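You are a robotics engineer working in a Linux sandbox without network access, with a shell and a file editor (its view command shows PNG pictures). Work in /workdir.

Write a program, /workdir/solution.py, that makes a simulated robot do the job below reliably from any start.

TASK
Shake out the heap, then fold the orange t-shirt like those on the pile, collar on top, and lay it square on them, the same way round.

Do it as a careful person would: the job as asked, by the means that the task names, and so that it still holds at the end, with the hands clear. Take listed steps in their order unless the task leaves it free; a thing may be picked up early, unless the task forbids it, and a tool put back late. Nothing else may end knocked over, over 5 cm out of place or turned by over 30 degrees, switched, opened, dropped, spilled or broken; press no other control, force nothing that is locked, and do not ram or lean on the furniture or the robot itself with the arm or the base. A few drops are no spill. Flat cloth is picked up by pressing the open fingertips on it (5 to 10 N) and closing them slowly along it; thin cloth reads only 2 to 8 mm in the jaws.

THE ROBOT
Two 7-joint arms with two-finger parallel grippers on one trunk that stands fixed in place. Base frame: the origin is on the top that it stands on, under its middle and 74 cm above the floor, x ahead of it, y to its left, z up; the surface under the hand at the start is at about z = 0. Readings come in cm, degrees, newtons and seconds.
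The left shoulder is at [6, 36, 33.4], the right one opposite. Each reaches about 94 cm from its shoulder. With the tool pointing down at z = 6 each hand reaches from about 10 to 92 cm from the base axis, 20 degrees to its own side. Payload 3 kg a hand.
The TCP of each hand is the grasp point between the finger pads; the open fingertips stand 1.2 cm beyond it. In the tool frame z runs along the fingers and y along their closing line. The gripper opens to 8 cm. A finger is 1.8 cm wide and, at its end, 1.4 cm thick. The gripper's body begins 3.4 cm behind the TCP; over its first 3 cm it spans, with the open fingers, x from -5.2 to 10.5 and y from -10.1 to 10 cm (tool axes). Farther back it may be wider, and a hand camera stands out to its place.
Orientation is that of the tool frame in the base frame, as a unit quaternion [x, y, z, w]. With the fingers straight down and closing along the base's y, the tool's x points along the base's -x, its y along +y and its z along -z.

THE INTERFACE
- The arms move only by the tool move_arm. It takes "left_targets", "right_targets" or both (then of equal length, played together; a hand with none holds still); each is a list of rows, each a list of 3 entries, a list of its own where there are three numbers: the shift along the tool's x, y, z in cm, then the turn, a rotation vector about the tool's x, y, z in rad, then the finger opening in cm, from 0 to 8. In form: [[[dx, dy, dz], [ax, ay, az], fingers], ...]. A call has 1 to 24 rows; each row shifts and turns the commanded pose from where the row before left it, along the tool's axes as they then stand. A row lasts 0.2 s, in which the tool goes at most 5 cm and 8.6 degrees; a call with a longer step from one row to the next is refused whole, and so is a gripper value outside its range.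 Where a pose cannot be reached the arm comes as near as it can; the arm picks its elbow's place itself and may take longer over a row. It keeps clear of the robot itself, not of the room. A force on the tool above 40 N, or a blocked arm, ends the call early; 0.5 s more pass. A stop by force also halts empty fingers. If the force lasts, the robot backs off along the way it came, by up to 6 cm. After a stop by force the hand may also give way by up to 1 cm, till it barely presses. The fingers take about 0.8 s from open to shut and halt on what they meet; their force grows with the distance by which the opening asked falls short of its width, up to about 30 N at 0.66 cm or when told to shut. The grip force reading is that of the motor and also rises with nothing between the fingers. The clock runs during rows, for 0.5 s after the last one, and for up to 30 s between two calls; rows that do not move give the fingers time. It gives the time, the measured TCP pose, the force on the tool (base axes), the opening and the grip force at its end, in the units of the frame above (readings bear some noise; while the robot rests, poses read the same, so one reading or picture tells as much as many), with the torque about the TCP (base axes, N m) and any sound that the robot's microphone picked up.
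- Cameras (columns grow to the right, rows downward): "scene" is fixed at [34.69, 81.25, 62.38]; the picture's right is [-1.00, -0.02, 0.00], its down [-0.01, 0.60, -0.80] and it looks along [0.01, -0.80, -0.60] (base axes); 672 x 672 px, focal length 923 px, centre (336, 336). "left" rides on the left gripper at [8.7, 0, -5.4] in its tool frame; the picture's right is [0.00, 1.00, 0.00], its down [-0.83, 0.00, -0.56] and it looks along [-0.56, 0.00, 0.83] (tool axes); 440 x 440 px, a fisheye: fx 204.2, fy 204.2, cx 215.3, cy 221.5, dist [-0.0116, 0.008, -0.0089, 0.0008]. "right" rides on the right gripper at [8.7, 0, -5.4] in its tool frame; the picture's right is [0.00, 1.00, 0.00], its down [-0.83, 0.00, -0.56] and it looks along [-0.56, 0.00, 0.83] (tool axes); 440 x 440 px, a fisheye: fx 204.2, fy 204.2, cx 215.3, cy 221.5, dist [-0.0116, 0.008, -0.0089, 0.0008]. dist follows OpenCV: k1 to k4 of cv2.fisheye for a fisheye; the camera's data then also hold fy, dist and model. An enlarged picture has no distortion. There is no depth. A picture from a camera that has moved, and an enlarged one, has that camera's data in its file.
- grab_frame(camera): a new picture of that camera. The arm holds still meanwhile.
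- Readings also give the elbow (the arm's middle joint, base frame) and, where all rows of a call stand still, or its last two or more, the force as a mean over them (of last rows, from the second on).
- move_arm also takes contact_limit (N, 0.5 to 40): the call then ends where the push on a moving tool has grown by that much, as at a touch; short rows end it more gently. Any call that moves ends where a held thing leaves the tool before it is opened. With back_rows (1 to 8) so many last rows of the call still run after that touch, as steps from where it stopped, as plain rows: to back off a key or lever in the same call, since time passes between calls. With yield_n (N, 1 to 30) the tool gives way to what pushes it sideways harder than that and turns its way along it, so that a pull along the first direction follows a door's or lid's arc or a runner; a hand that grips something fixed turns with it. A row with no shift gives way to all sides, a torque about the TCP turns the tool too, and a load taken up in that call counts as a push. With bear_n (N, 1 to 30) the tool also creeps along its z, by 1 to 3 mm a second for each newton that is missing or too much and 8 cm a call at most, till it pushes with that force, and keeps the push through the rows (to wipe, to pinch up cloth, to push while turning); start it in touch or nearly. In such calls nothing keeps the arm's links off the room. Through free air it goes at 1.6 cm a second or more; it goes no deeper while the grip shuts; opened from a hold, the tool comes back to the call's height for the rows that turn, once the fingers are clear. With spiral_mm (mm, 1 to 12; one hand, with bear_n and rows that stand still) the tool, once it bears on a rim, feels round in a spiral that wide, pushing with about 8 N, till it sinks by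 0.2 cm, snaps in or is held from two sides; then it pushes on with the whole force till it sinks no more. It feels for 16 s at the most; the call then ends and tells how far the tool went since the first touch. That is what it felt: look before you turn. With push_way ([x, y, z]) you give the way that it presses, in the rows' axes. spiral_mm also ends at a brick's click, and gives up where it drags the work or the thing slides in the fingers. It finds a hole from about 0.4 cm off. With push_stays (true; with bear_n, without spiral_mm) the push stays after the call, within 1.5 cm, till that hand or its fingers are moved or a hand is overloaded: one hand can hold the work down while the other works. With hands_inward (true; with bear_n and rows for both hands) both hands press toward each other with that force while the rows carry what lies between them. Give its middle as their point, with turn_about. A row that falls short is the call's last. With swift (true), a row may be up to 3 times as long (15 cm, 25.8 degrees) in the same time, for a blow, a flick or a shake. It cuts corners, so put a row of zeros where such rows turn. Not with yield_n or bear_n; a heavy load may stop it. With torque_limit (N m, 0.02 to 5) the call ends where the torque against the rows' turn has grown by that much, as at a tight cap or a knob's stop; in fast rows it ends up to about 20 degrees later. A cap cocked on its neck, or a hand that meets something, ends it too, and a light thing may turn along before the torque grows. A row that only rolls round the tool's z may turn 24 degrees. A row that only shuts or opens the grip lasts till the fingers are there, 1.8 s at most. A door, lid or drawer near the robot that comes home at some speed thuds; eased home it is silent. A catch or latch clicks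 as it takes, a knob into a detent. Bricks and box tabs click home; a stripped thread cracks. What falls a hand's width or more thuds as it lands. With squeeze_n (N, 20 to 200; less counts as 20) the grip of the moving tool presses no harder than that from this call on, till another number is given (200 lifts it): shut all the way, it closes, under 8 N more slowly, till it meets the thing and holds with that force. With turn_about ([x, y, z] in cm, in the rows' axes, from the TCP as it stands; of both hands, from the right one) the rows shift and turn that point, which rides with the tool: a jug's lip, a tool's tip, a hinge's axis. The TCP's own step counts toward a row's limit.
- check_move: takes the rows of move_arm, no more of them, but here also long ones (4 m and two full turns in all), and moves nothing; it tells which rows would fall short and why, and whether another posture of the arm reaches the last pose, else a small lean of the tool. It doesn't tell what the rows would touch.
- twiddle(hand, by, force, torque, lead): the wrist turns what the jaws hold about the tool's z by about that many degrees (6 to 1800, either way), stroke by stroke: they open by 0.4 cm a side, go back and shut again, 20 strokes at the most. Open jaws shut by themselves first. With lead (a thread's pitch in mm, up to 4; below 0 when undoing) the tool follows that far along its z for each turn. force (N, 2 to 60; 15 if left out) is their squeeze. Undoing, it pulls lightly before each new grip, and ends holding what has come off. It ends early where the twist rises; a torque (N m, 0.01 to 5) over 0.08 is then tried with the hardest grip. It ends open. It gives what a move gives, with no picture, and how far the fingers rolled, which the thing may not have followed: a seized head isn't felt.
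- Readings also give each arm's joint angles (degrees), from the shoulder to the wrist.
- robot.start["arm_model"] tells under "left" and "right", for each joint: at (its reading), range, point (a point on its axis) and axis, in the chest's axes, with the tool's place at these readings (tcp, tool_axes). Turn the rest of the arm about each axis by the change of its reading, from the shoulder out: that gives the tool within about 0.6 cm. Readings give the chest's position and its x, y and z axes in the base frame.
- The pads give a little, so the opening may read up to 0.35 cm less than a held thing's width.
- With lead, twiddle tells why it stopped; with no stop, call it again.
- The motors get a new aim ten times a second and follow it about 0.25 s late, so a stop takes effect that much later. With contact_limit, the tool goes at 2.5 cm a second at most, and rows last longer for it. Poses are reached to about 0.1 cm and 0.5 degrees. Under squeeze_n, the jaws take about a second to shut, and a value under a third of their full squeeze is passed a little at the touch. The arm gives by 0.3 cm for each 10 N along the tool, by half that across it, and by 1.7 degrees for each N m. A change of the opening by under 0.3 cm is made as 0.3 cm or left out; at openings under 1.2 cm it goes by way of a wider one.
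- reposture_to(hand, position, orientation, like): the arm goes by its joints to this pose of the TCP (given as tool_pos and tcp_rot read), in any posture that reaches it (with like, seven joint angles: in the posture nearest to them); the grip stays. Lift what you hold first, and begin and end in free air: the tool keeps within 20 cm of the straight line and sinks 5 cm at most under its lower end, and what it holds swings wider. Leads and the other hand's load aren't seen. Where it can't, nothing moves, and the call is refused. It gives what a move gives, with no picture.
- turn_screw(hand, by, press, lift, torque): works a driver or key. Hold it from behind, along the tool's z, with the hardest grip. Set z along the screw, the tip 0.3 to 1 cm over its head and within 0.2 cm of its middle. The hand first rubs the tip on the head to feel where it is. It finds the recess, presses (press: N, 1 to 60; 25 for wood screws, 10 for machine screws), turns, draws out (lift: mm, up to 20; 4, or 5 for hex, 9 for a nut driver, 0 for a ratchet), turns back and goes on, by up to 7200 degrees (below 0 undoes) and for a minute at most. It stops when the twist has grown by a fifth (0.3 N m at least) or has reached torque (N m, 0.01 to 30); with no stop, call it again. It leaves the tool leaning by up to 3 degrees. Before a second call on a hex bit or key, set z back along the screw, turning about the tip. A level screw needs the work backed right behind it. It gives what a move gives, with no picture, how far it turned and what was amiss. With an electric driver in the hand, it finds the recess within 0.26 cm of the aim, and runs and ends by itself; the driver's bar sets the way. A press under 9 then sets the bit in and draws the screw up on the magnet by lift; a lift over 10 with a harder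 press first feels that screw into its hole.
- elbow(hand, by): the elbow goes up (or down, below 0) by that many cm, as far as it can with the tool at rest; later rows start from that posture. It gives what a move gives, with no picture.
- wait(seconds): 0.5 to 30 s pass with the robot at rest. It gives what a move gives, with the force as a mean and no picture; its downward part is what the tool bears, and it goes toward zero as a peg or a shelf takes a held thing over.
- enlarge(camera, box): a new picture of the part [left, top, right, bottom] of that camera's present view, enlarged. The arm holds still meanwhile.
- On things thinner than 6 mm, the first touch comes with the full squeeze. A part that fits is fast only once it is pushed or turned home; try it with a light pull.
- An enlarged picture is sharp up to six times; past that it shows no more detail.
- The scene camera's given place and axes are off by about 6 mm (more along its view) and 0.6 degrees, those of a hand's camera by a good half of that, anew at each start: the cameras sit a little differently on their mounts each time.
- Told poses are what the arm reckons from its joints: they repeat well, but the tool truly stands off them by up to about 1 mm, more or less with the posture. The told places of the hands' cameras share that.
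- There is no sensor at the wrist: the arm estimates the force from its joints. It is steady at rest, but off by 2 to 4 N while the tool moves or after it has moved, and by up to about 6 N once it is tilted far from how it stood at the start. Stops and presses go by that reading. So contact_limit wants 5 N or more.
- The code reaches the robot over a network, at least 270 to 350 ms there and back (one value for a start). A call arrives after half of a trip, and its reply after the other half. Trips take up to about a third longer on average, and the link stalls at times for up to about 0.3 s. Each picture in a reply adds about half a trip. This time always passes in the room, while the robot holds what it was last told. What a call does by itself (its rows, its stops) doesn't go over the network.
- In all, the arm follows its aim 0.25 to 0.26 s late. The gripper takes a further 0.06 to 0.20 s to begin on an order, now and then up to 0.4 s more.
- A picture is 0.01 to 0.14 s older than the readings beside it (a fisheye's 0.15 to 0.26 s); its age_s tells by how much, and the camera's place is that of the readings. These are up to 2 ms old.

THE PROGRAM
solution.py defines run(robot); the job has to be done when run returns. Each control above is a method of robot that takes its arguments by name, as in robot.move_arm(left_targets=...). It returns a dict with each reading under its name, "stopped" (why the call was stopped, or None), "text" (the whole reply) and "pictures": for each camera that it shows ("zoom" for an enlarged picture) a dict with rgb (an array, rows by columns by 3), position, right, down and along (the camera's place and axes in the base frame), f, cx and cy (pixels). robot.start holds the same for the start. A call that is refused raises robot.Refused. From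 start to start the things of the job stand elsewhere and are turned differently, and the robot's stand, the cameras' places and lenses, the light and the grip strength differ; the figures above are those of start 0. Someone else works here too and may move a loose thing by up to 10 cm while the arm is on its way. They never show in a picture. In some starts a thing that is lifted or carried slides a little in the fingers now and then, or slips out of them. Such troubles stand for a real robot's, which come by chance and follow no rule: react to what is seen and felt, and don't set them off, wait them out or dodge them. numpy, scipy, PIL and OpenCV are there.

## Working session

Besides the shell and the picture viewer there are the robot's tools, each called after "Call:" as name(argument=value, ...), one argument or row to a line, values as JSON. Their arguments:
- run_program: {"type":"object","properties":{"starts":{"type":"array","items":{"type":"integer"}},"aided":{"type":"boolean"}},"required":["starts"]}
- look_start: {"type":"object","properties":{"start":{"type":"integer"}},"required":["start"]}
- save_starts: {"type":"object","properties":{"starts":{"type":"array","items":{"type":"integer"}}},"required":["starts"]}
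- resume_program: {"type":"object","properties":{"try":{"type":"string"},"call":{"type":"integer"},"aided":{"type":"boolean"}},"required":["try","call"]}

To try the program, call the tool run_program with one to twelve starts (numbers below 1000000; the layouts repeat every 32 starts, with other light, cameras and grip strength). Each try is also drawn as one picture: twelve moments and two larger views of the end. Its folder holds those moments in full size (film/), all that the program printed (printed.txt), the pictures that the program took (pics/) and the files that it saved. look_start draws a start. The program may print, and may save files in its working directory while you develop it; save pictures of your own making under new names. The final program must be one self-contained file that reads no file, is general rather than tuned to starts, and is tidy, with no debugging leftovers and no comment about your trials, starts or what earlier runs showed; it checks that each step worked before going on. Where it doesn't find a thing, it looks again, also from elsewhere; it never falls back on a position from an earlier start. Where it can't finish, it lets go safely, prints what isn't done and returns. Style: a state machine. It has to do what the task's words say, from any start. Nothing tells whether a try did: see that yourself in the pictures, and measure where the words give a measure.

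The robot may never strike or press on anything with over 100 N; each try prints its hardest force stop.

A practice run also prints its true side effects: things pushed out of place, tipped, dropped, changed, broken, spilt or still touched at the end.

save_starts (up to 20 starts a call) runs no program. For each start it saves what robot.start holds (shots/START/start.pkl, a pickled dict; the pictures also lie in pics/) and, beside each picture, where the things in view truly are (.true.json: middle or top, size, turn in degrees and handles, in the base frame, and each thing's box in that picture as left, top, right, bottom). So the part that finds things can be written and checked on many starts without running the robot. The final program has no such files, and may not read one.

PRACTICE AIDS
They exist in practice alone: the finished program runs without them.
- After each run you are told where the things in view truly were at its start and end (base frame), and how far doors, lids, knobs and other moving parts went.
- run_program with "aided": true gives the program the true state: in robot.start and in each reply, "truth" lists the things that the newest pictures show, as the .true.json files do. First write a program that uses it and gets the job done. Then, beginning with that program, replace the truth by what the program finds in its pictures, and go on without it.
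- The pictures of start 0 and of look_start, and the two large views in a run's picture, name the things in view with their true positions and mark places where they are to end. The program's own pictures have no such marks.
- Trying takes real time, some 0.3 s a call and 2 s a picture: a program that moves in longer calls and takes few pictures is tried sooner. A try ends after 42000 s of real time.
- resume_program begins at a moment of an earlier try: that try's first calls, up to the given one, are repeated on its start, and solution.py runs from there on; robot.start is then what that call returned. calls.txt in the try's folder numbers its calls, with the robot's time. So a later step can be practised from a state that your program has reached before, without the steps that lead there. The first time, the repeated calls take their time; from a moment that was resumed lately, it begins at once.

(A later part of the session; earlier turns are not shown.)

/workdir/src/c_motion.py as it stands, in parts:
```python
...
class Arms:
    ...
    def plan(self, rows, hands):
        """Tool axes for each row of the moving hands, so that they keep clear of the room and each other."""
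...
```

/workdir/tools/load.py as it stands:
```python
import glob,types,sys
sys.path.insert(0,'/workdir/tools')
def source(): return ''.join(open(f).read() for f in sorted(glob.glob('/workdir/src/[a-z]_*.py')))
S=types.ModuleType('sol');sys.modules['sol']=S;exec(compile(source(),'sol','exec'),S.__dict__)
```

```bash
        raise Trouble("the orange shirt is nowhere to be seen")

    def find_pile(self):
        """Measures the pile and notes the pots beside it."""
        known = [self.room.pile.centre] if self.room.pile else []
        for over in known + [vec(34, -32), vec(50, -40), vec(30, -15), vec(36, 20)]:
            hand = "right" if over[1] < 10 else "left"
            self.go_look(hand, over)
            picture = self.arms.picture(hand)
            pile = find_pile(self.view(hand, picture, PILE_HEIGHT - 0.2))
            if pile:
                self.room.pile = pile
                tops = self.view(hand, picture, POT_HEIGHT - 2)
                self.room.pots = [shape.centre for shape in tops.blobs(tops.orange(), 50)
                                  if shape.area < 220 and shape.centre[1] < pile.centre[1]]
                return pile
        raise Trouble("the pile is nowhere to be seen")

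    def pile_edge(self, near=0.0, far=200.0):
        """How far to the left the pile reaches between these distances from the robot."""
        pile = self.room.pile
        side = np.array([pile.place(a * pile.length, b * pile.width)
                         for a in np.linspace(-0.52, 0.52, 15) for b in np.linspace(-0.5, 0.56, 9)])
        return max(side[(side[:, 0] > near) & (side[:, 0] < far), 1], default=-60.0)

    def side_outline(self, side):
        """The outline as distances down from the collar and out to the left or right side."""
        down, aside = self.spread.local(self.shirt.outline)
        return down, SIDE[side] * aside

    def cuff(self, side):
        """The outermost point of that side's sleeve, as distances down and out."""
        down, aside = self.side_outline(side)
        index = np.argmax(aside - 0.12 * (down - 14) ** 2)
        return down[index], aside[index]

    def fold_line(self, side, down):
        """How far from the middle a side is folded. The lower half is narrower, to stay hidden."""
        narrowing = np.interp(down, [CUFF_DOWN, SHIRT_LENGTH], [0.1, 0.9]) + 0.3 * (side == "right")
        return self.room.pile.width / 2 - narrowing

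    def overhangs(self, side):
        """The outermost points of the sleeve's part and the hem's part, where these lie beyond the fold line."""
        down, aside = self.side_outline(side)
        beyond = aside - self.fold_line(side, down)
        lowest = min(self.spread.length - 2.2, self.room.wall - 7 - self.spread.top[0])
        parts = {"sleeve": (down < ARMPIT_DOWN, beyond - 0.12 * (down - 14) ** 2),
                 "hem": ((down >= ARMPIT_DOWN + 3) & (down <= lowest), beyond + 0.25 * down)}
        marks = {}
        for name, (part, score) in parts.items():
            part = part & (beyond > 2.2)
            if part.any():
                index = np.flatnonzero(part)[score[part].argmax()]
                marks[name] = down[index], aside[index]
        return marks

    # ------------------------------------------------------------ handling

    def with_idle_hand(self, plan):
        """A plan (a list of steps) completed by a waiting place for the hand that it doesn't use."""
        idle = {OTHER[h]: self.out_of_the_way(OTHER[h], [step[h].place[1] for step in plan])
                for h in plan[0] if OTHER[h] not in plan[0]}
        return [{**step, **idle} for step in plan]

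    def easiest(self, plans, drawbacks=None):
        """The plan that strains the arms least; after trouble, the runners-up get their turn."""
        efforts = np.array([self.room.effort(self.with_idle_hand(plan)) for plan in plans])
        if not plans or efforts.min() >= IMPOSSIBLE:
            raise Trouble("the hands have no room to take the shirt there")
        efforts += drawbacks or 0
        good = [index for index in np.argsort(efforts) if efforts[index] < efforts.min() + 15]
        return plans[good[self.troubles % len(good)]]

    def take(self, plan, **options):
        """Pinches the cloth at a plan's first step, and makes sure that every hand has some."""
        self.travel(self.with_idle_hand(plan)[0])
        gaps = self.arms.pinch(plan[0], **options)
        if min(gaps.values()) < 0.08:
            raise Trouble("a pinch came up empty")
        self.trail = [{h: self.arms.aims[h].to(self.arms.place(h) + [0, 0, 1]) for h in plan[0]}]

    def carry(self, steps, **options):
        """Moves with the cloth held, and makes sure that it is still held."""
        hands = list(self.trail[0])
        self.trail += [{h: step[h] for h in hands} for step in steps]
        self.arms.move(steps, **options)
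        if any(self.arms.gap(hand) < 0.05 for hand in hands):
            raise Trouble("the cloth slipped out of the fingers")

    def let_go(self, hands, opening=3.0):
        held = {h: replace(self.arms.aims[h], lean=tuple(self.arms.lean(h))) for h in hands}
        self.trail = []
        self.arms.move([{**{h: aim.to(aim.place + [0, 0, rise], gap=opening) for h, aim in held.items()}, "rows": rows}
                        for rise, rows in ((0.2, 3), (0.5, 2), (5, 2))]
                       + [{h: aim.to(aim.place + [0, 2 * SIDE[h], 10], gap=opening) for h, aim in held.items()}])

    def shake(self):
        held = {hand: self.arms.aims[hand] for hand in self.trail[0]}
        jerks = [{h: aim.to(aim.place - [0, 0, dip]) for h, aim in held.items()} for dip in (9, 9, 0, 0) * 2]
        self.arms.move(jerks, speed=12.0, keep_lean=True, swift=True)

    def start_afresh(self, handle):
        """Has the shirt hung up again by the corner near this place."""
        self.handle = handle
        self.left_to_do = "the shirt is not folded or laid on the pile"
        return "hang"

    # ------------------------------------------------------------ states: shaking out

    def survey(self):
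        """Finds the walls, the table's edge and the pile."""
        x, y, _ = self.start_picture["position"]
        self.room.wall = table_end(self.view("right", self.start_picture, 0, (x - 5, 110, y - 15, y + 15)),
                                   0, 1) or self.room.wall
        self.go_look("right", (32, -30))
        left, right = (self.arms.picture(hand) for hand in HANDS)
        self.room.wall = table_end(self.view("right", right, 0, (25, 110, -22, 8)), 0, 1) or self.room.wall
        self.room.left = table_end(self.view("left", left, 0, (16, 45, 20, 100)), 1, 1) or self.room.left
        self.room.right = -100.0
        beyond_pile = self.find_pile().corners()[:, 1].min() - 3
        self.room.right = table_end(self.view("right", right, 0, (14, 45, -100, beyond_pile)), 1, -1) or -60.0
        shapes = self.orange_things("left", left, 3.0)
        if shapes:
            self.shirt_near = shapes[0].centre
        return "inspect"

    def inspect(self):
        """Looks how the shirt lies, and chooses what brings it nearer to lying flat with its back up."""
        shirt = self.find_shirt()
        if not self.history:
            return "hang"
        self.hem = next((hem for hem in find_hems(shirt) if hem.error < 5.0), None)
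        if self.hem and self.hem.up[0] > -0.7:
            return "turn_over"
        guess = Spread(self.hem.middle, -self.hem.up) if self.hem else Spread(shirt.centre, vec(1, 0))
        self.spread = spread = fit_spread(shirt, guess, dict.fromkeys(HANDS, SHIRT_HALF_WIDTH))
        if self.hem or (self.history[-1] == "turn_over" and spread.misfit < 2.0):
            if shows_print(shirt):
                return self.start_afresh(spread.place(CUFF_DOWN, CUFF_ASIDE))
            sleeves_show = min(self.cuff(side)[1] for side in HANDS) > SHIRT_HALF_WIDTH + 0.8
            lays = self.history.count("turn_over")
            if spread.misfit < 1.3 + 0.2 * lays and abs(bearing(spread.down)) < 12 and (sleeves_show or lays > 2):
                return "inspect_sides"
            if lays <= 3:
                self.hem = self.hem or Hem(spread.place(spread.length, 0), -spread.down, 2 * SHIRT_HALF_WIDTH, 0.0)
                return "turn_over"
        self.ends = far_ends(shirt) if self.history[-1] == "hang" else next_ends(shirt)
        if np.linalg.norm(self.ends[0] - self.ends[1]) > 30 and self.history.count("shake_open") < 4:
            return "shake_open"
        return self.start_afresh(far_ends(shirt)[0])

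    def hang(self):
        """Lifts the shirt by one corner, shakes it, and draws it out along the table."""
        x, end = min(38.0, self.room.wall - 14), max(-18.0, self.pile_edge(24, 48) + 6)
        corners = flaps(self.shirt)
        if self.handle is not None:
            corners.sort(key=lambda flap: np.linalg.norm(flap[0] - self.handle))
        plans, drawbacks = [], []
        for rank, (corner, along, inward) in enumerate(corners[:3]):
            grip = corner + 2.3 * along + 1.3 * inward
            height = PRESS_HEIGHT + PILE_HEIGHT * self.room.pile.covers(grip)
            above = np.maximum(grip + 8 * unit(self.shirt.centre - corner), [32, -100])
            turn = wrapped(90 - bearing(self.shirt.centre - corner))
            for hand, share in product(HANDS, (1, 0)):
                for yaws in turns_of({hand: closing_along(along)}):
                    first, last = yaws[hand], yaws[hand] + share * turn
                    plans.append([{hand: Aim(at(grip, height), first, 3.0, tuple(-15 * inward), exact=True)},
                                  {hand: Aim(at(grip, 22), first, 0.0)}, {hand: Aim(at(above, 55), last, 0.0)},
                                  {hand: Aim(vec(x, end + 36, 57), last, 0.0)}, {hand: Aim(vec(x, end, 3), last, 0.0)}])
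                    drawbacks.append(30 * rank + 6 * (1 - share))
        plan = self.easiest(plans, drawbacks)
        hanging, drawn_out = plan[-2:]
        self.take(plan)
        self.history, self.handle = [], None
        self.carry(plan[1:-1])
        self.shake()
        self.carry([{h: aim.to(aim.place + [0, 2, -12]) for h, aim in hanging.items()},
                    {h: aim.to(aim.place + [0, 2, 6]) for h, aim in drawn_out.items()}, drawn_out])
        self.let_go(drawn_out)
        self.shirt_near = vec(x, end + 22)
        return "inspect"

    def shake_open(self):
        """Holds the shirt up by two ends, shakes it open, and lays it down away from the robot."""
        ends = dict(zip(HANDS, self.ends))
        inward = {h: self.shirt.inward(ends[h]) for h in HANDS}
        grips = {h: ends[h] + 2.4 * inward[h] for h in HANDS}
        span = min(np.linalg.norm(grips["left"] - grips["right"]) + 0.5, 2 * CUFF_ASIDE - 2)
        turns = {h: wrapped(-SIDE[h] * 90 - bearing(inward[h])) for h in HANDS}
        y = max(0.0, self.pile_edge() + 19)
        far = min(60.0, self.room.wall - 11)

        def plan_for(yaws, near):
            after = {h: yaws[h] + turns[h] for h in HANDS}
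            lay = [(max(near + 5, 32), 50), (near, 35), (far, max(near + 33 - far, 7)), (far, 7)]
            return ([{h: Aim(at(grips[h], PRESS_HEIGHT), yaws[h], 4.0, exact=True) for h in HANDS}]
                    + [pair(x, y, z, span, after) for x, z in lay])

        choices = list(product(turns_of({h: bearing(inward[h]) for h in HANDS}), (0, 3, 6)))
        plan = self.easiest([plan_for(yaws, np.clip(far - 24, 18, 31) + more) for yaws, more in choices],
                            [3 * more for _, more in choices])
        self.take(plan)
        self.carry([{h: aim.to(at(aim.place, 20), gap=0.0) for h, aim in plan[0].items()}, plan[1]])
        self.shake()
        self.carry(plan[2:])
        self.let_go(HANDS)
        self.shirt_near = vec((plan[2]["left"].place[0] + far) / 2 + 2, y)
        return "inspect"

    def turn_over(self):
        """Holds the shirt up by the hem's corners, and lays it back up with the collar toward the robot."""
        up, across = self.hem.up, leftward(left_of(self.hem.up))
        skew = heading(HEM_SKEW)
        inward = {h: skew[1] * up - SIDE[h] * skew[0] * across for h in HANDS}
        grips = {}
        for hand in HANDS:
            ideal = self.hem.middle + SIDE[hand] * self.hem.width / 2 * across
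            corner = self.shirt.outline[np.argmin(np.linalg.norm(self.shirt.outline - ideal, axis=1))]
            grips[hand] = corner + 1.3 * inward[hand] + 1.2 * (HEM_SKEW < 20) * up
        span = np.linalg.norm(grips["left"] - grips["right"]) - 2 * EDGE_DRIFT * skew[0] + 0.6
        turn = wrapped(90 - bearing(across))
        hang = SHIRT_LENGTH - 2.5
        limit = self.room.wall - 8.5

        def plan_for(yaws, top):
            after = {h: yaws[h] + turn for h in HANDS}
            y = max(0.0, self.pile_edge() + 19, self.pile_edge(top + 8, top + 22) + 26)
            spare = max(top + hang - limit, 0)
            lay = [(32, 54), (top, hang + 4.5), (top + 4, hang - 3.5), (top + 20, hang - 19.5)]
            lay += [(top + hang - spare, spare + 2.6), (top + hang - spare - max(spare - 5, 0), 2.6)]
            return ([{h: Aim(at(grips[h], PRESS_HEIGHT), yaws[h], 3.5, exact=True) for h in HANDS}]
                    + [pair(x, y, z, span, after) for x, z in lay])

        choices = list(product(turns_of({h: closing_along(inward[h]) for h in HANDS}), (0, 2, 4, 6)))
        plan = self.easiest([plan_for(yaws, np.clip(limit - hang, 11, 20) + more) for yaws, more in choices],
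                            [5 * more for _, more in choices])
        self.take(plan, drift={h: EDGE_DRIFT * inward[h] for h in HANDS})
        self.carry([{h: self.arms.aims[h].to(at(self.arms.place(h)[:2] + 6 * up, 22)) for h in HANDS}, plan[1]])
        if SHAKE_BY_HEM:
            self.shake()
        self.carry([plan[2], {**plan[2], "rows": 3}], speed=3.5)
        self.carry(plan[3:], speed=3.8)
        self.let_go(HANDS)
        self.shirt_near = np.mean([plan[k][h].place[:2] for k in (2, -1) for h in HANDS], 0)
        self.left_to_do = "the shirt is not folded or laid on the pile"
        return "inspect"

    # ------------------------------------------------------------ states: folding

    def inspect_sides(self):
        """Looks at the shirt lying back up, and chooses the next sleeve to smooth or the next fold to make."""
        since_laid = list(takewhile(lambda step: step not in ("hang", "shake_open", "turn_over"), self.history[::-1]))
        folds = {side: since_laid.count(f"fold_side {side}") for side in HANDS}
        shirt = self.find_shirt(0.6 + 0.15 * sum(map(bool, folds.values())))
        self.spread = spread = fit_spread(shirt, self.spread, {
            side: self.fold_line(side, ARMPIT_DOWN) + 0.2 if folds[side] else SHIRT_HALF_WIDTH for side in HANDS})
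        shoulder = spread.place(4, -SHIRT_HALF_WIDTH)
        if spread.length < 31 or abs(bearing(spread.down)) > 20 or self.troubles > 3:
            return self.start_afresh(shoulder)
        if not any(folds.values()):
            for self.side in HANDS:
                if self.cuff(self.side)[1] < CUFF_ASIDE - 2.2 and f"pull_sleeve {self.side}" not in since_laid:
                    return "pull_sleeve"
        for self.side in HANDS:
            if self.overhangs(self.side):
                return "fold_side" if folds[self.side] < 4 else self.start_afresh(shoulder)
        return "fold_hem" if spread.misfit < 2.0 else self.start_afresh(shoulder)

    def edge_plans(self, hands, moves):
        """Plans for taking points of the chosen side's edge to new distances from the middle."""
        side, spread = SIDE[self.side], self.spread
        yaw = closing_along(left_of(spread.down))
        return [[{h: Aim(at(spread.place(down, side * (aside - EDGE_BITE)), PRESS_HEIGHT), yaws[h], 3.5, exact=True)
                  for h, (down, aside, _) in zip(hands, moves)},
                 {h: Aim(at(spread.place(down, side * goal), 2.5), yaws[h], 0.0)
                  for h, (down, _, goal) in zip(hands, moves)}]
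                for yaws in turns_of(dict.fromkeys(hands, yaw))]

    def move_edge(self, moves, rise):
        """Moves one or two points of the chosen side's edge; with two, the second is the nearer one to the hem."""
        crews = [(OTHER[self.side], self.side)] if len(moves) == 2 else [(hand,) for hand in HANDS]
        plan = self.easiest([plan for hands in crews for plan in self.edge_plans(hands, moves)])
        self.take(plan, drift=dict.fromkeys(plan[0], -EDGE_DRIFT * SIDE[self.side] * left_of(self.spread.down)))
        self.carry(arc(self.arms.aims, plan[1], 8, rise))
        self.let_go(plan[0])
        self.shirt_near = self.spread.place(self.spread.length / 2, 0)
        return "inspect_sides"

    def pull_sleeve(self):
        """Draws a sleeve that is tucked in out to its place."""
        down, aside = self.cuff(self.side)
        return self.move_edge([(down, aside, CUFF_ASIDE + 1.0 - EDGE_BITE - EDGE_DRIFT)], 0.9)

    def fold_side(self):
        """Folds whatever lies beyond one side's fold line onto the back."""
        moves = []
        for down, aside in self.overhangs(self.side).values():
            line, held = self.fold_line(self.side, down), aside - EDGE_BITE - EDGE_DRIFT
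            moves.append((down, aside, min(2 * line - held, line - 3)))
        return self.move_edge(moves, 0.75)

    def fold_hem(self):
        """Takes the strip by its two folded edges near the hem, and folds the lower half up over the back."""
        spread = self.spread
        down, aside = spread.local(self.shirt.outline)
        outward = {h: SIDE[h] * left_of(spread.down) for h in HANDS}

        def plan_for(yaws, grip_down):
            edges = {h: np.max(SIDE[h] * aside[np.abs(down - grip_down) < 1.0]) for h in HANDS}
            end_down = 2 * self.room.pile.length + 6.4 - grip_down
            end_aside = min(sum(edges.values()), self.room.pile.width) / 2 - 1.9
            return [{h: Aim(at(spread.place(grip_down, SIDE[h] * (edges[h] - 0.9)), 2.7), yaws[h], 3.5,
                            tuple(10 * outward[h]), exact=True) for h in HANDS},
                    {h: Aim(at(spread.place(end_down, SIDE[h] * end_aside), 4.2), yaws[h], 0.0,
                            tuple(10 * outward[h] + 15 * spread.down)) for h in HANDS}]

        lowest = min(spread.length - 2.8, self.room.wall - 8 - spread.top[0])
        choices = [(yaws, less) for skew, less in product((-42, 42), (0, 1.5, 3))
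                   for yaws in turns_of(dict.fromkeys(HANDS, bearing(spread.down) + skew))]
        plan = self.easiest([plan_for(yaws, lowest - less) for yaws, less in choices],
                            [3 * less for _, less in choices])
        closing = heading(plan[0]["left"].yaw + 90)
        self.take(plan, drift={h: -EDGE_DRIFT * closing * np.sign(closing @ outward[h]) for h in HANDS})
        self.carry(arc(self.arms.aims, plan[1], 14), speed=4.0)
        self.let_go(HANDS, 2.5)
        self.shirt_near = spread.place(self.room.pile.length / 2, 0)
        self.left_to_do = "the shirt is folded but not laid on the pile"
        return "inspect_packet"

    # ------------------------------------------------------------ states: laying it on the pile

    def inspect_packet(self):
        """Measures the pile once more, and the folded shirt lying face down."""
        pile = self.find_pile()
        shirt = self.find_shirt(1.3)
        self.packet = packet = box_around(shirt, -self.spread.down)
        if packet.length > 31:
            return "inspect_sides"
        if (abs(packet.length - pile.length - PILE_RIM) < 3 and abs(packet.width - pile.width) < 3.5
                and packet.excess(shirt.outline) < 3 and self.troubles <= 3):
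            return "stack"
        return self.start_afresh(packet.place(packet.length / 2, packet.width / 2))

    def stack(self):
        """Lifts the folded shirt by its fold, and lays it on the pile collar first, which turns its front up."""
        packet, pile = self.packet, self.room.pile
        floor = PILE_HEIGHT * pile.covers(packet.centre)
        span, hang = 13.4, packet.length - 0.5
        across = leftward(left_of(packet.forward))
        turn = wrapped(bearing(pile.forward) - bearing(packet.forward), 180)

        def over_pile(ahead, z, yaws):
            places = {h: pile.place(ahead - pile.length / 2, SIDE[h] * span / 2) for h in HANDS}
            cramped = max(max(place[0] for place in places.values()) - (self.room.wall - 8), 0)
            return {h: Aim(at(places[h] - cramped * pile.forward, PILE_HEIGHT + z), yaws[h] + turn, 0.0,
                           tuple(8 * SIDE[h] * left_of(pile.forward))) for h in HANDS}

        def plan_for(yaws, early):
            fold = packet.place(1.2 - packet.length / 2, 0)
            grips = {h: Aim(at(fold + SIDE[h] * span / 2 * across, floor + 3.0), yaws[h], 6.0,
                            tuple(8 * SIDE[h] * across - (5 if floor else 10) * packet.forward), exact=True)
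                     for h in HANDS}
            lay = [(hang + 3.5, hang + 4), (hang + 3.0, hang + 1), (hang - 1, hang - 2.5), (hang - 9, hang - 10.5),
                   (6.0 + early, 5.5 + early), (3.3 + early, 3.2 + early)]
            return [grips] + [over_pile(ahead, z, yaws) for ahead, z in lay]

        choices = list(product(turns_of(dict.fromkeys(HANDS, closing_along(packet.forward))), (0, 1.3, 2.6, 4)))
        plan = self.easiest([plan_for(*choice) for choice in choices], [5 * early for _, early in choices])
        self.take(plan, drift=dict.fromkeys(HANDS, 2.6 * packet.forward), force=9.5)
        self.carry([{h: aim.to(at(aim.place[:2] + back * packet.forward, z), gap=0.0, lean=tuple(8 * SIDE[h] * across))
                     for h, aim in plan[0].items()}
                    for back, z in ((4, floor + 10), (9, floor + 19), (6, PILE_HEIGHT + hang + 3))] + [plan[1]], speed=4.0)
        self.carry(plan[2:], speed=3.0)
        self.let_go(HANDS, 3.5)
        self.shirt_near = pile.centre
        return "check"

    def check(self):
        """Compares the laid shirt with the pile under it."""
        pile = self.room.pile
        shirt = self.find_shirt(PILE_HEIGHT + 1.8)
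        self.packet = laid = box_around(shirt, pile.forward)
        sizes = vec(laid.length - pile.length, laid.width - pile.width) - PILE_RIM
        edges = np.abs(pile.local(laid.centre)) + np.abs(sizes) / 2
        askew = abs(wrapped(bearing(laid.forward) - bearing(pile.forward)))
        neat = shows_print(shirt) and np.abs(sizes).max() < 2.5 and laid.excess(shirt.outline) < 1.5
        if neat and edges.max() < 2.3 and askew < 8:
            self.left_to_do = None
            return "done"
        self.left_to_do = "the shirt does not lie neat and square on the pile"
        if neat and self.history.count("stack") < 3:
            return "stack"
        if self.arms.readings["time_s"] > TIME_FOR_FRESH_STARTS:
            return "done"
        return self.start_afresh(laid.place(laid.length / 2, -laid.width / 2))

    # ------------------------------------------------------------ states: trouble

    def recover(self):
        """Takes whatever is still held back the way it came, lets go, and has the shirt looked at again."""
        trail, self.trail = self.trail, []
        if trail and any(self.arms.gap(hand) > 0.05 for hand in trail[0]):
            reached = np.argmin([sum(np.linalg.norm(aim.place - self.arms.place(h)) for h, aim in step.items())
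                                 for step in trail])
            self.arms.move(trail[max(reached - 1, 0)::-1])
        busy = [hand for hand in HANDS if self.arms.gap(hand) < 2.5 or self.arms.place(hand)[2] < 10]
        if busy:
            self.let_go(busy)
        return self.last_look

    def give_up(self):
        """Opens the hands where they are and lifts them clear."""
        for hand in HANDS:
            with suppress(Trouble):
                self.let_go([hand])
        return "done"

    def run(self, state="survey"):
        while state != "done":
            if state in self.LOOKING_STATES:
                self.last_look = state
                if self.troubles > 12 or (self.arms.readings["time_s"] > TIME_LIMIT and state != "check"):
                    state = "give_up"
            try:
                following = getattr(self, state)()
                if state not in self.LOOKING_STATES and state != "recover":
                    self.history.append(f"{state} {self.side}" if state in ("pull_sleeve", "fold_side") else state)
                    self.troubles = 0
            except Trouble as trouble:
                print(f"{state}: {trouble}")
                self.troubles += 1
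                following = "recover" if self.troubles <= 14 else "give_up"
            state = following
        print(f"Not done: {self.left_to_do}." if self.left_to_do else "The shirt lies folded on the pile.")


def run(robot):
    Job(robot).run()
E
python3 - <<'E'
p='/workdir/src/a_base.py'; s=open(p).read()
s=s.replace('''from dataclasses import dataclass, field, replace
from functools import reduce
''','''from contextlib import suppress
from dataclasses import dataclass, field, replace
from functools import reduce
from itertools import product, takewhile
''');open(p,'w').write(s)
p='/workdir/src/b_vision.py'; s=open(p).read()
s=s.replace('''    def corners(self):
        return np.array([self.place(a''','''    def excess(self, places):
        """How far the farthest of these places lies outside the box."""
        return float(np.max(np.abs(self.local(places)) - vec(self.length, self.width) / 2))

    def covers(self, place):
        return self.excess(place) < 0

    def corners(self):
        return np.array([self.place(a''');open(p,'w').write(s)
p='/workdir/tools/hooks.py'; s=open(p).read()
a=s.index('STATES = [')
s=s[:a]+"STATES = ['survey', 'inspect', 'hang', 'shake_open', 'turn_over', 'inspect_sides', 'pull_sleeve', 'fold_side', 'fold_hem', 'inspect_packet', 'stack', 'check', 'recover', 'give_up']\n"
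s=s.replace("job.visits.get(name, 0) > CFG","sum(t.startswith(name + '@') for t in trail) > CFG")
s=s.replace("for k in ('hem', 'spread', 'packet', 'laid'):","for k in ('ends', 'hem', 'spread', 'packet'):")
s=s.replace("            try: return inner()\n","            try: return inner()\n            except Trouble as e: say('   TROUBLE', e); raise\n")
s=s.replace("if t: say('   open'","if name == 'inspect_sides': say('   cuffs', [np.array(job.cuff(h)) for h in HANDS], 'over', [{k: np.array(v) for k, v in job.overhangs(h).items()} for h in HANDS])\n                if name in ('inspect_packet', 'check') and job.packet: say('   excess %.1f' % job.packet.excess(job.shirt.outline), 'off', job.room.pile.local(job.packet.centre), 'turn %.1f' % (bearing(job.packet.forward) - bearing(job.room.pile.forward)), 'pile %.1f %.1f' % (job.room.pile.length, job.room.pile.width))\n                if t: say('   open'")
open(p,'w').write(s)
p='/workdir/tools/mock.py'; s=open(p).read()
a=s.index("        if st=='shake_open':"); b=s.index("    def elbow")
s=s[:a]+'''        if st=='shake_open':
            x=m.trail[-3]['left'].place[0]+2.5;L=min(31,c[0]+4-x);m.shirt=np.array([x+L,c[1]])+np.array([(0,23),(3,22),(7,15.6),(L,15.6),(L,-15.6),(7,-15.6),(3,-22),(0,-23)])*[-1,1]
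        if st=='turn_over':
            x=m.trail[3]['left'].place[0];m.L=min(43,(c[0]-x+41.5)/2+2);m.o=np.array([x,c[1]]);m.shirt=m.o+flat(m.L)*[1,1];m.print=False;m.w={}
            if PULL: m.shirt[:,1]=np.clip(m.shirt[:,1],c[1]-19.7,c[1]+19.7)
        if st=='pull_sleeve': m.shirt=m.o+flat(m.L);m.shirt[:,1]=np.maximum(m.shirt[:,1],m.o[1]-(19.7 if m.job.side=='left' else 99))
        if st=='fold_side': m.w[m.job.side]=8.3;m.shirt=m.o+flat(m.L,m.w.get('left'),m.w.get('right'))
        if st=='fold_hem': m.shirt=m.o+flat(22.4,8.5,8.5)
        if st=='stack': m.shirt=m.pile;m.z=5.7;m.print=True
'''+s[b:]
s=s.replace("        m.calls+=1;m.rows+=len(left","        if m.job.trail: m.trail=list(m.job.trail)\n        m.calls+=1;m.rows+=len(left")
s=s.replace("m.log.append((m.job.state,'rel',h,p,R))","m.log.append((m.job.state,'rel',h,p,R))").replace("class Mock:","PULL=True\nclass Mock:")
s=s.replace("for n in ('survey','inspect','hang','shake_open','turn_over','fold_left','fold_right','fold_hem','stack','check','recover','adjust'):","for n in ('survey', 'inspect', 'hang', 'shake_open', 'turn_over', 'inspect_sides', 'pull_sleeve', 'fold_side', 'fold_hem', 'inspect_packet', 'stack', 'check', 'recover', 'give_up'):").replace("len(trail)>16","len(trail)>26")
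s=s.replace("trail[-1],len(trail)","trail[-2:],len(trail),'top %.0f,%.0f L %.0f'%(*getattr(m,'o',(0,0)),getattr(m,'L',0))")
s=s.replace("    def wait(m","    def reposture_to(m,**k): return m.r\n    def wait(m")
open(p,'w').write(s)
E
cd tools; OMP_NUM_THREADS=1 python3 mock.py 22
```

```text
The shirt lies folded on the pile.
22 wall 75 ['stack', 'check'] 21 top 20,0 L 43 rows 860 calls 101 cpu 9 | _hem.rel.r(30,-20)
    hang pin left [55.6 28.8  2.3] cam dir [-0.9  0.3] lean [10. -5.]
    hang rel left [ 38.  -18.    3.1] cam dir [-0.4  0.9] lean [-0. -0.]
    shake_open pin left [38.  22.8  2.3] cam dir [-0.  1.] lean [ -0. -15.]
    shake_open pin right [ 38.  -16.4   2.3] cam dir [-0. -1.] lean [-0. 15.]
    shake_open rel left [60.  20.1  7.1] cam dir [-0.  1.] lean [-0.  0.]
    shake_open rel right [ 60.  -20.1   7.1] cam dir [-0. -1.] lean [ 0. -0.]
    turn_over pin left [35.8 13.4  2.3] cam dir [-0.7 -0.7] lean [10.  5.]
    turn_over pin right [ 35.8 -13.3   2.3] cam dir [-0.7  0.7] lean [10. -5.]
    turn_over rel left [60.5 13.6  2.7] cam dir [-0.7 -0.7] lean [0. 0.]
    turn_over rel right [ 60.5 -13.6   2.7] cam dir [-0.7  0.7] lean [ 0. -0.]
    pull_sleeve pin right [34.  16.9  2.3] cam dir [ 1. -0.] lean [-0. -0.]
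    pull_sleeve rel right [34.  21.9  2.6] cam dir [ 1. -0.] lean [-0. -0.]
    pull_sleeve pin left [ 34.1 -17.1   2.3] cam dir [ 1. -0.] lean [ 0. -0.]
    pull_sleeve rel left [ 34.1 -21.9   2.6] cam dir [ 1. -0.] lean [0. 0.]
    fold_side pin left [60.7 13.   2.3] cam dir [ 1. -0.] lean [-0.  0.]
    fold_side pin right [32.4 19.9  2.3] cam dir [-1.  0.] lean [-0. -0.]
    fold_side rel left [60.6  2.6  2.6] cam dir [ 1. -0.] lean [-0.  0.]
    fold_side rel right [32.3 -2.8  2.6] cam dir [-1.  0.] lean [ 5. 10.]
    fold_side pin left [ 32.  -20.    2.3] cam dir [ 1. -0.] lean [ 0. -0.]
    fold_side pin right [ 60.5 -12.9   2.3] cam dir [-1.  0.] lean [ 5. -0.]
    fold_side rel left [32.   3.5  2.6] cam dir [1. 0.] lean [  5. -10.]
    fold_side rel right [60.5 -2.2  2.6] cam dir [-1.  0.] lean [ 0. -0.]
    fold_hem pin left [58.8  6.1  2.7] cam dir [-0.7  0.7] lean [ 0. 10.]
    fold_hem pin right [60.9 -6.1  2.7] cam dir [ 0.7 -0.7] lean [ -0. -10.]
    fold_hem rel left [29.7  6.2  4.3] cam dir [-0.7  0.7] lean [20.  5.]
    fold_hem rel right [29.6 -6.4  4.3] cam dir [ 0.6 -0.6] lean [ 30. -20.]
    stack pin left [38.2  6.7  3. ] cam dir [-0.  1.] lean [10. -0.]
    stack pin right [38.2 -6.7  3. ] cam dir [-0. -1.] lean [10. -5.]
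    stack rel left [ 46.6 -33.8   7.5] cam dir [-0.1  0.9] lean [-5. 20.]
    stack rel right [ 48.6 -47.    7.5] cam dir [ 0.2 -1. ] lean [5. 5.]
```

```bash
cd /workdir; python3 - <<'E'
p='/workdir/src/d_task.py'; s=open(p).read()
s=s.replace('''        efforts += drawbacks or 0
''','''        efforts += [sum(abs(aim.yaw) for aim in plan[0].values()) / 200 for plan in plans]
        efforts += drawbacks or 0
''');open(p,'w').write(s)
E
cd tools; export OMP_NUM_THREADS=1; (python3 mock.py $(seq 0 15) > /tmp/m1.txt 2>&1 &) ; python3 mock.py $(seq 16 31) > /tmp/m2.txt 2>&1; sleep 15; cat /tmp/m1.txt /tmp/m2.txt | grep -v '^The shirt' | cut -c1-330
```

```text
0 wall 65 ['stack', 'check'] 21 top 16,0 L 43 rows 689 calls 94 cpu 8 | over.rel.l(-10,-20) _hem.rel.l(30,10) _hem.rel.r(30,-20) tack.rel.r(30,-20)
1 wall 65 ['stack', 'check'] 21 top 16,0 L 43 rows 688 calls 93 cpu 8 | over.rel.l(-10,-20) _hem.rel.l(30,10) _hem.rel.r(30,-20) tack.rel.r(25,-40)
2 wall 65 ['stack', 'check'] 21 top 16,0 L 43 rows 698 calls 94 cpu 8 | hang.pin.l(10,-20) over.rel.l(-10,-20) _hem.rel.l(35,15) _hem.rel.r(35,-15) tack.rel.r(30,10)
stack: the hands have no room to take the shirt there
3 wall 75 ['stack', 'recove'] 21 top 20,0 L 43 rows 597 calls 84 cpu 8 | _hem.rel.r(30,-20)
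4 wall 70 ['stack', 'check'] 21 top 20,0 L 43 rows 689 calls 93 cpu 8 | _hem.rel.r(30,-20) tack.rel.r(25,-10)
5 wall 65 ['stack', 'check'] 21 top 16,0 L 43 rows 685 calls 93 cpu 8 | over.rel.l(-10,-20) _hem.rel.l(30,10) _hem.rel.r(30,-20) tack.rel.r(20,-20)
6 wall 75 ['stack', 'check'] 21 top 20,0 L 43 rows 700 calls 93 cpu 8 | _hem.rel.r(30,-20)
7 wall 65 ['stack', 'check'] 21 top 16,3 L 43 rows 699 calls 93 cpu 9 | over.rel.l(-10,-20) _hem.rel.l(25,5) _hem.rel.r(30,-20) tack.rel.r(25,-5)
8 wall 70 ['stack', 'check'] 21 top 20,3 L 43 rows 696 calls 94 cpu 9 | _hem.rel.r(30,-20) tack.rel.l(30,10) tack.rel.r(35,-20)
9 wall 55 ['stack', 'check'] 21 top 11,0 L 41 rows 723 calls 95 cpu 8 | over.pin.r(-20,25) over.rel.l(-10,-25) _hem.rel.l(30,10) _hem.rel.r(30,-20) tack.rel.r(25,-5)
10 wall 60 ['stack', 'check'] 21 top 11,0 L 43 rows 699 calls 94 cpu 9 | over.rel.l(-10,-25) _hem.rel.l(35,10) _hem.rel.r(35,-15) tack.rel.r(30,5)
11 wall 50 ['stack', 'check'] 21 top 11,0 L 36 rows 766 calls 96 cpu 8 | hang.pin.l(10,-20) open.rel.l(-10,-30) open.rel.r(-10,30) over.pin.r(-20,25) _hem.rel.r(30,-20) tack.rel.r(10,-45)
12 wall 75 ['stack', 'check'] 21 top 20,0 L 43 rows 695 calls 93 cpu 8 | _hem.rel.l(25,10) _hem.rel.r(30,-15) tack.rel.l(-15,25)
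13 wall 65 ['stack', 'check'] 21 top 16,1 L 43 rows 680 calls 93 cpu 7 | over.rel.l(-10,-20) _hem.rel.l(25,5) _hem.rel.r(30,-20) tack.rel.r(25,-15)
14 wall 75 ['stack', 'check'] 21 top 20,11 L 43 rows 693 calls 93 cpu 7 | _hem.rel.l(30,10) _hem.rel.r(25,-15) tack.rel.r(30,-5)
15 wall 75 ['stack', 'check'] 21 top 20,0 L 43 rows 698 calls 94 cpu 7 | _hem.rel.l(25,10) _hem.rel.r(30,-15)
16 wall 70 ['stack', 'check'] 21 top 20,12 L 43 rows 703 calls 93 cpu 8 | _hem.rel.l(25,10) _hem.rel.r(30,-15)
17 wall 65 ['stack', 'check'] 21 top 16,0 L 43 rows 696 calls 95 cpu 9 | over.rel.l(-10,-20) _hem.rel.l(25,5) _hem.rel.r(30,-20) tack.rel.r(20,-25)
18 wall 55 ['stack', 'check'] 21 top 11,5 L 41 rows 736 calls 95 cpu 8 | over.pin.r(-20,25) over.rel.l(-10,-20) _hem.rel.l(25,5) _hem.rel.r(30,-20) tack.rel.r(35,10)
19 wall 65 ['stack', 'check'] 21 top 16,0 L 43 rows 689 calls 93 cpu 8 | over.rel.l(-10,-20) _hem.rel.l(30,10) _hem.rel.r(30,-20)
20 wall 65 ['stack', 'check'] 21 top 16,0 L 43 rows 692 calls 93 cpu 8 | over.rel.l(-10,-20) _hem.rel.l(30,10) _hem.rel.r(30,-20)
21 wall 65 ['stack', 'check'] 21 top 16,3 L 43 rows 689 calls 94 cpu 8 | over.rel.l(-10,-20) _hem.rel.l(25,5) _hem.rel.r(30,-20) tack.rel.r(35,-15)
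22 wall 75 ['stack', 'check'] 21 top 20,0 L 43 rows 692 calls 93 cpu 8 | _hem.rel.r(30,-20)
23 wall 75 ['stack', 'check'] 21 top 20,0 L 43 rows 695 calls 93 cpu 8 | _hem.rel.l(25,10) _hem.rel.r(30,-15) tack.rel.r(25,-15)
24 wall 75 ['stack', 'check'] 21 top 20,2 L 43 rows 698 calls 93 cpu 8 | _hem.rel.l(25,10) _hem.rel.r(30,-15) tack.rel.r(30,-10)
25 wall 65 ['stack', 'check'] 21 top 16,0 L 43 rows 694 calls 94 cpu 8 | over.rel.l(-10,-20) _hem.rel.l(30,10) _hem.rel.r(30,-20) tack.rel.r(20,-20)
26 wall 65 ['stack', 'check'] 21 top 16,0 L 43 rows 689 calls 93 cpu 8 | over.rel.l(-10,-20) _hem.rel.l(30,10) _hem.rel.r(30,-20) tack.rel.r(20,-35)
27 wall 75 ['stack', 'check'] 21 top 20,0 L 43 rows 694 calls 93 cpu 8 | _hem.rel.l(25,5) _hem.rel.r(30,-20)
28 wall 75 ['stack', 'check'] 21 top 20,2 L 43 rows 704 calls 93 cpu 8 | _hem.rel.l(25,5) _hem.rel.r(30,-20)
29 wall 50 ['stack', 'check'] 21 top 11,0 L 36 rows 751 calls 95 cpu 6 | hang.pin.l(15,-20) open.rel.l(-10,-30) open.rel.r(-10,30) over.pin.r(-20,25) _hem.rel.l(25,10) _hem.rel.r(30,-20) tack.rel.r(35,5)
30 wall 55 ['stack', 'check'] 21 top 15,14 L 37 rows 738 calls 96 cpu 6 | open.rel.l(-7,-25) open.rel.r(-10,22) over.pin.l(35,30) _hem.rel.l(20,10) _hem.rel.r(25,-15) tack.rel.r(40,0)
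31 wall 75 ['stack', 'check'] 21 top 20,1 L 43 rows 701 calls 94 cpu 7 | _hem.rel.l(25,5) _hem.rel.r(30,-20)
```

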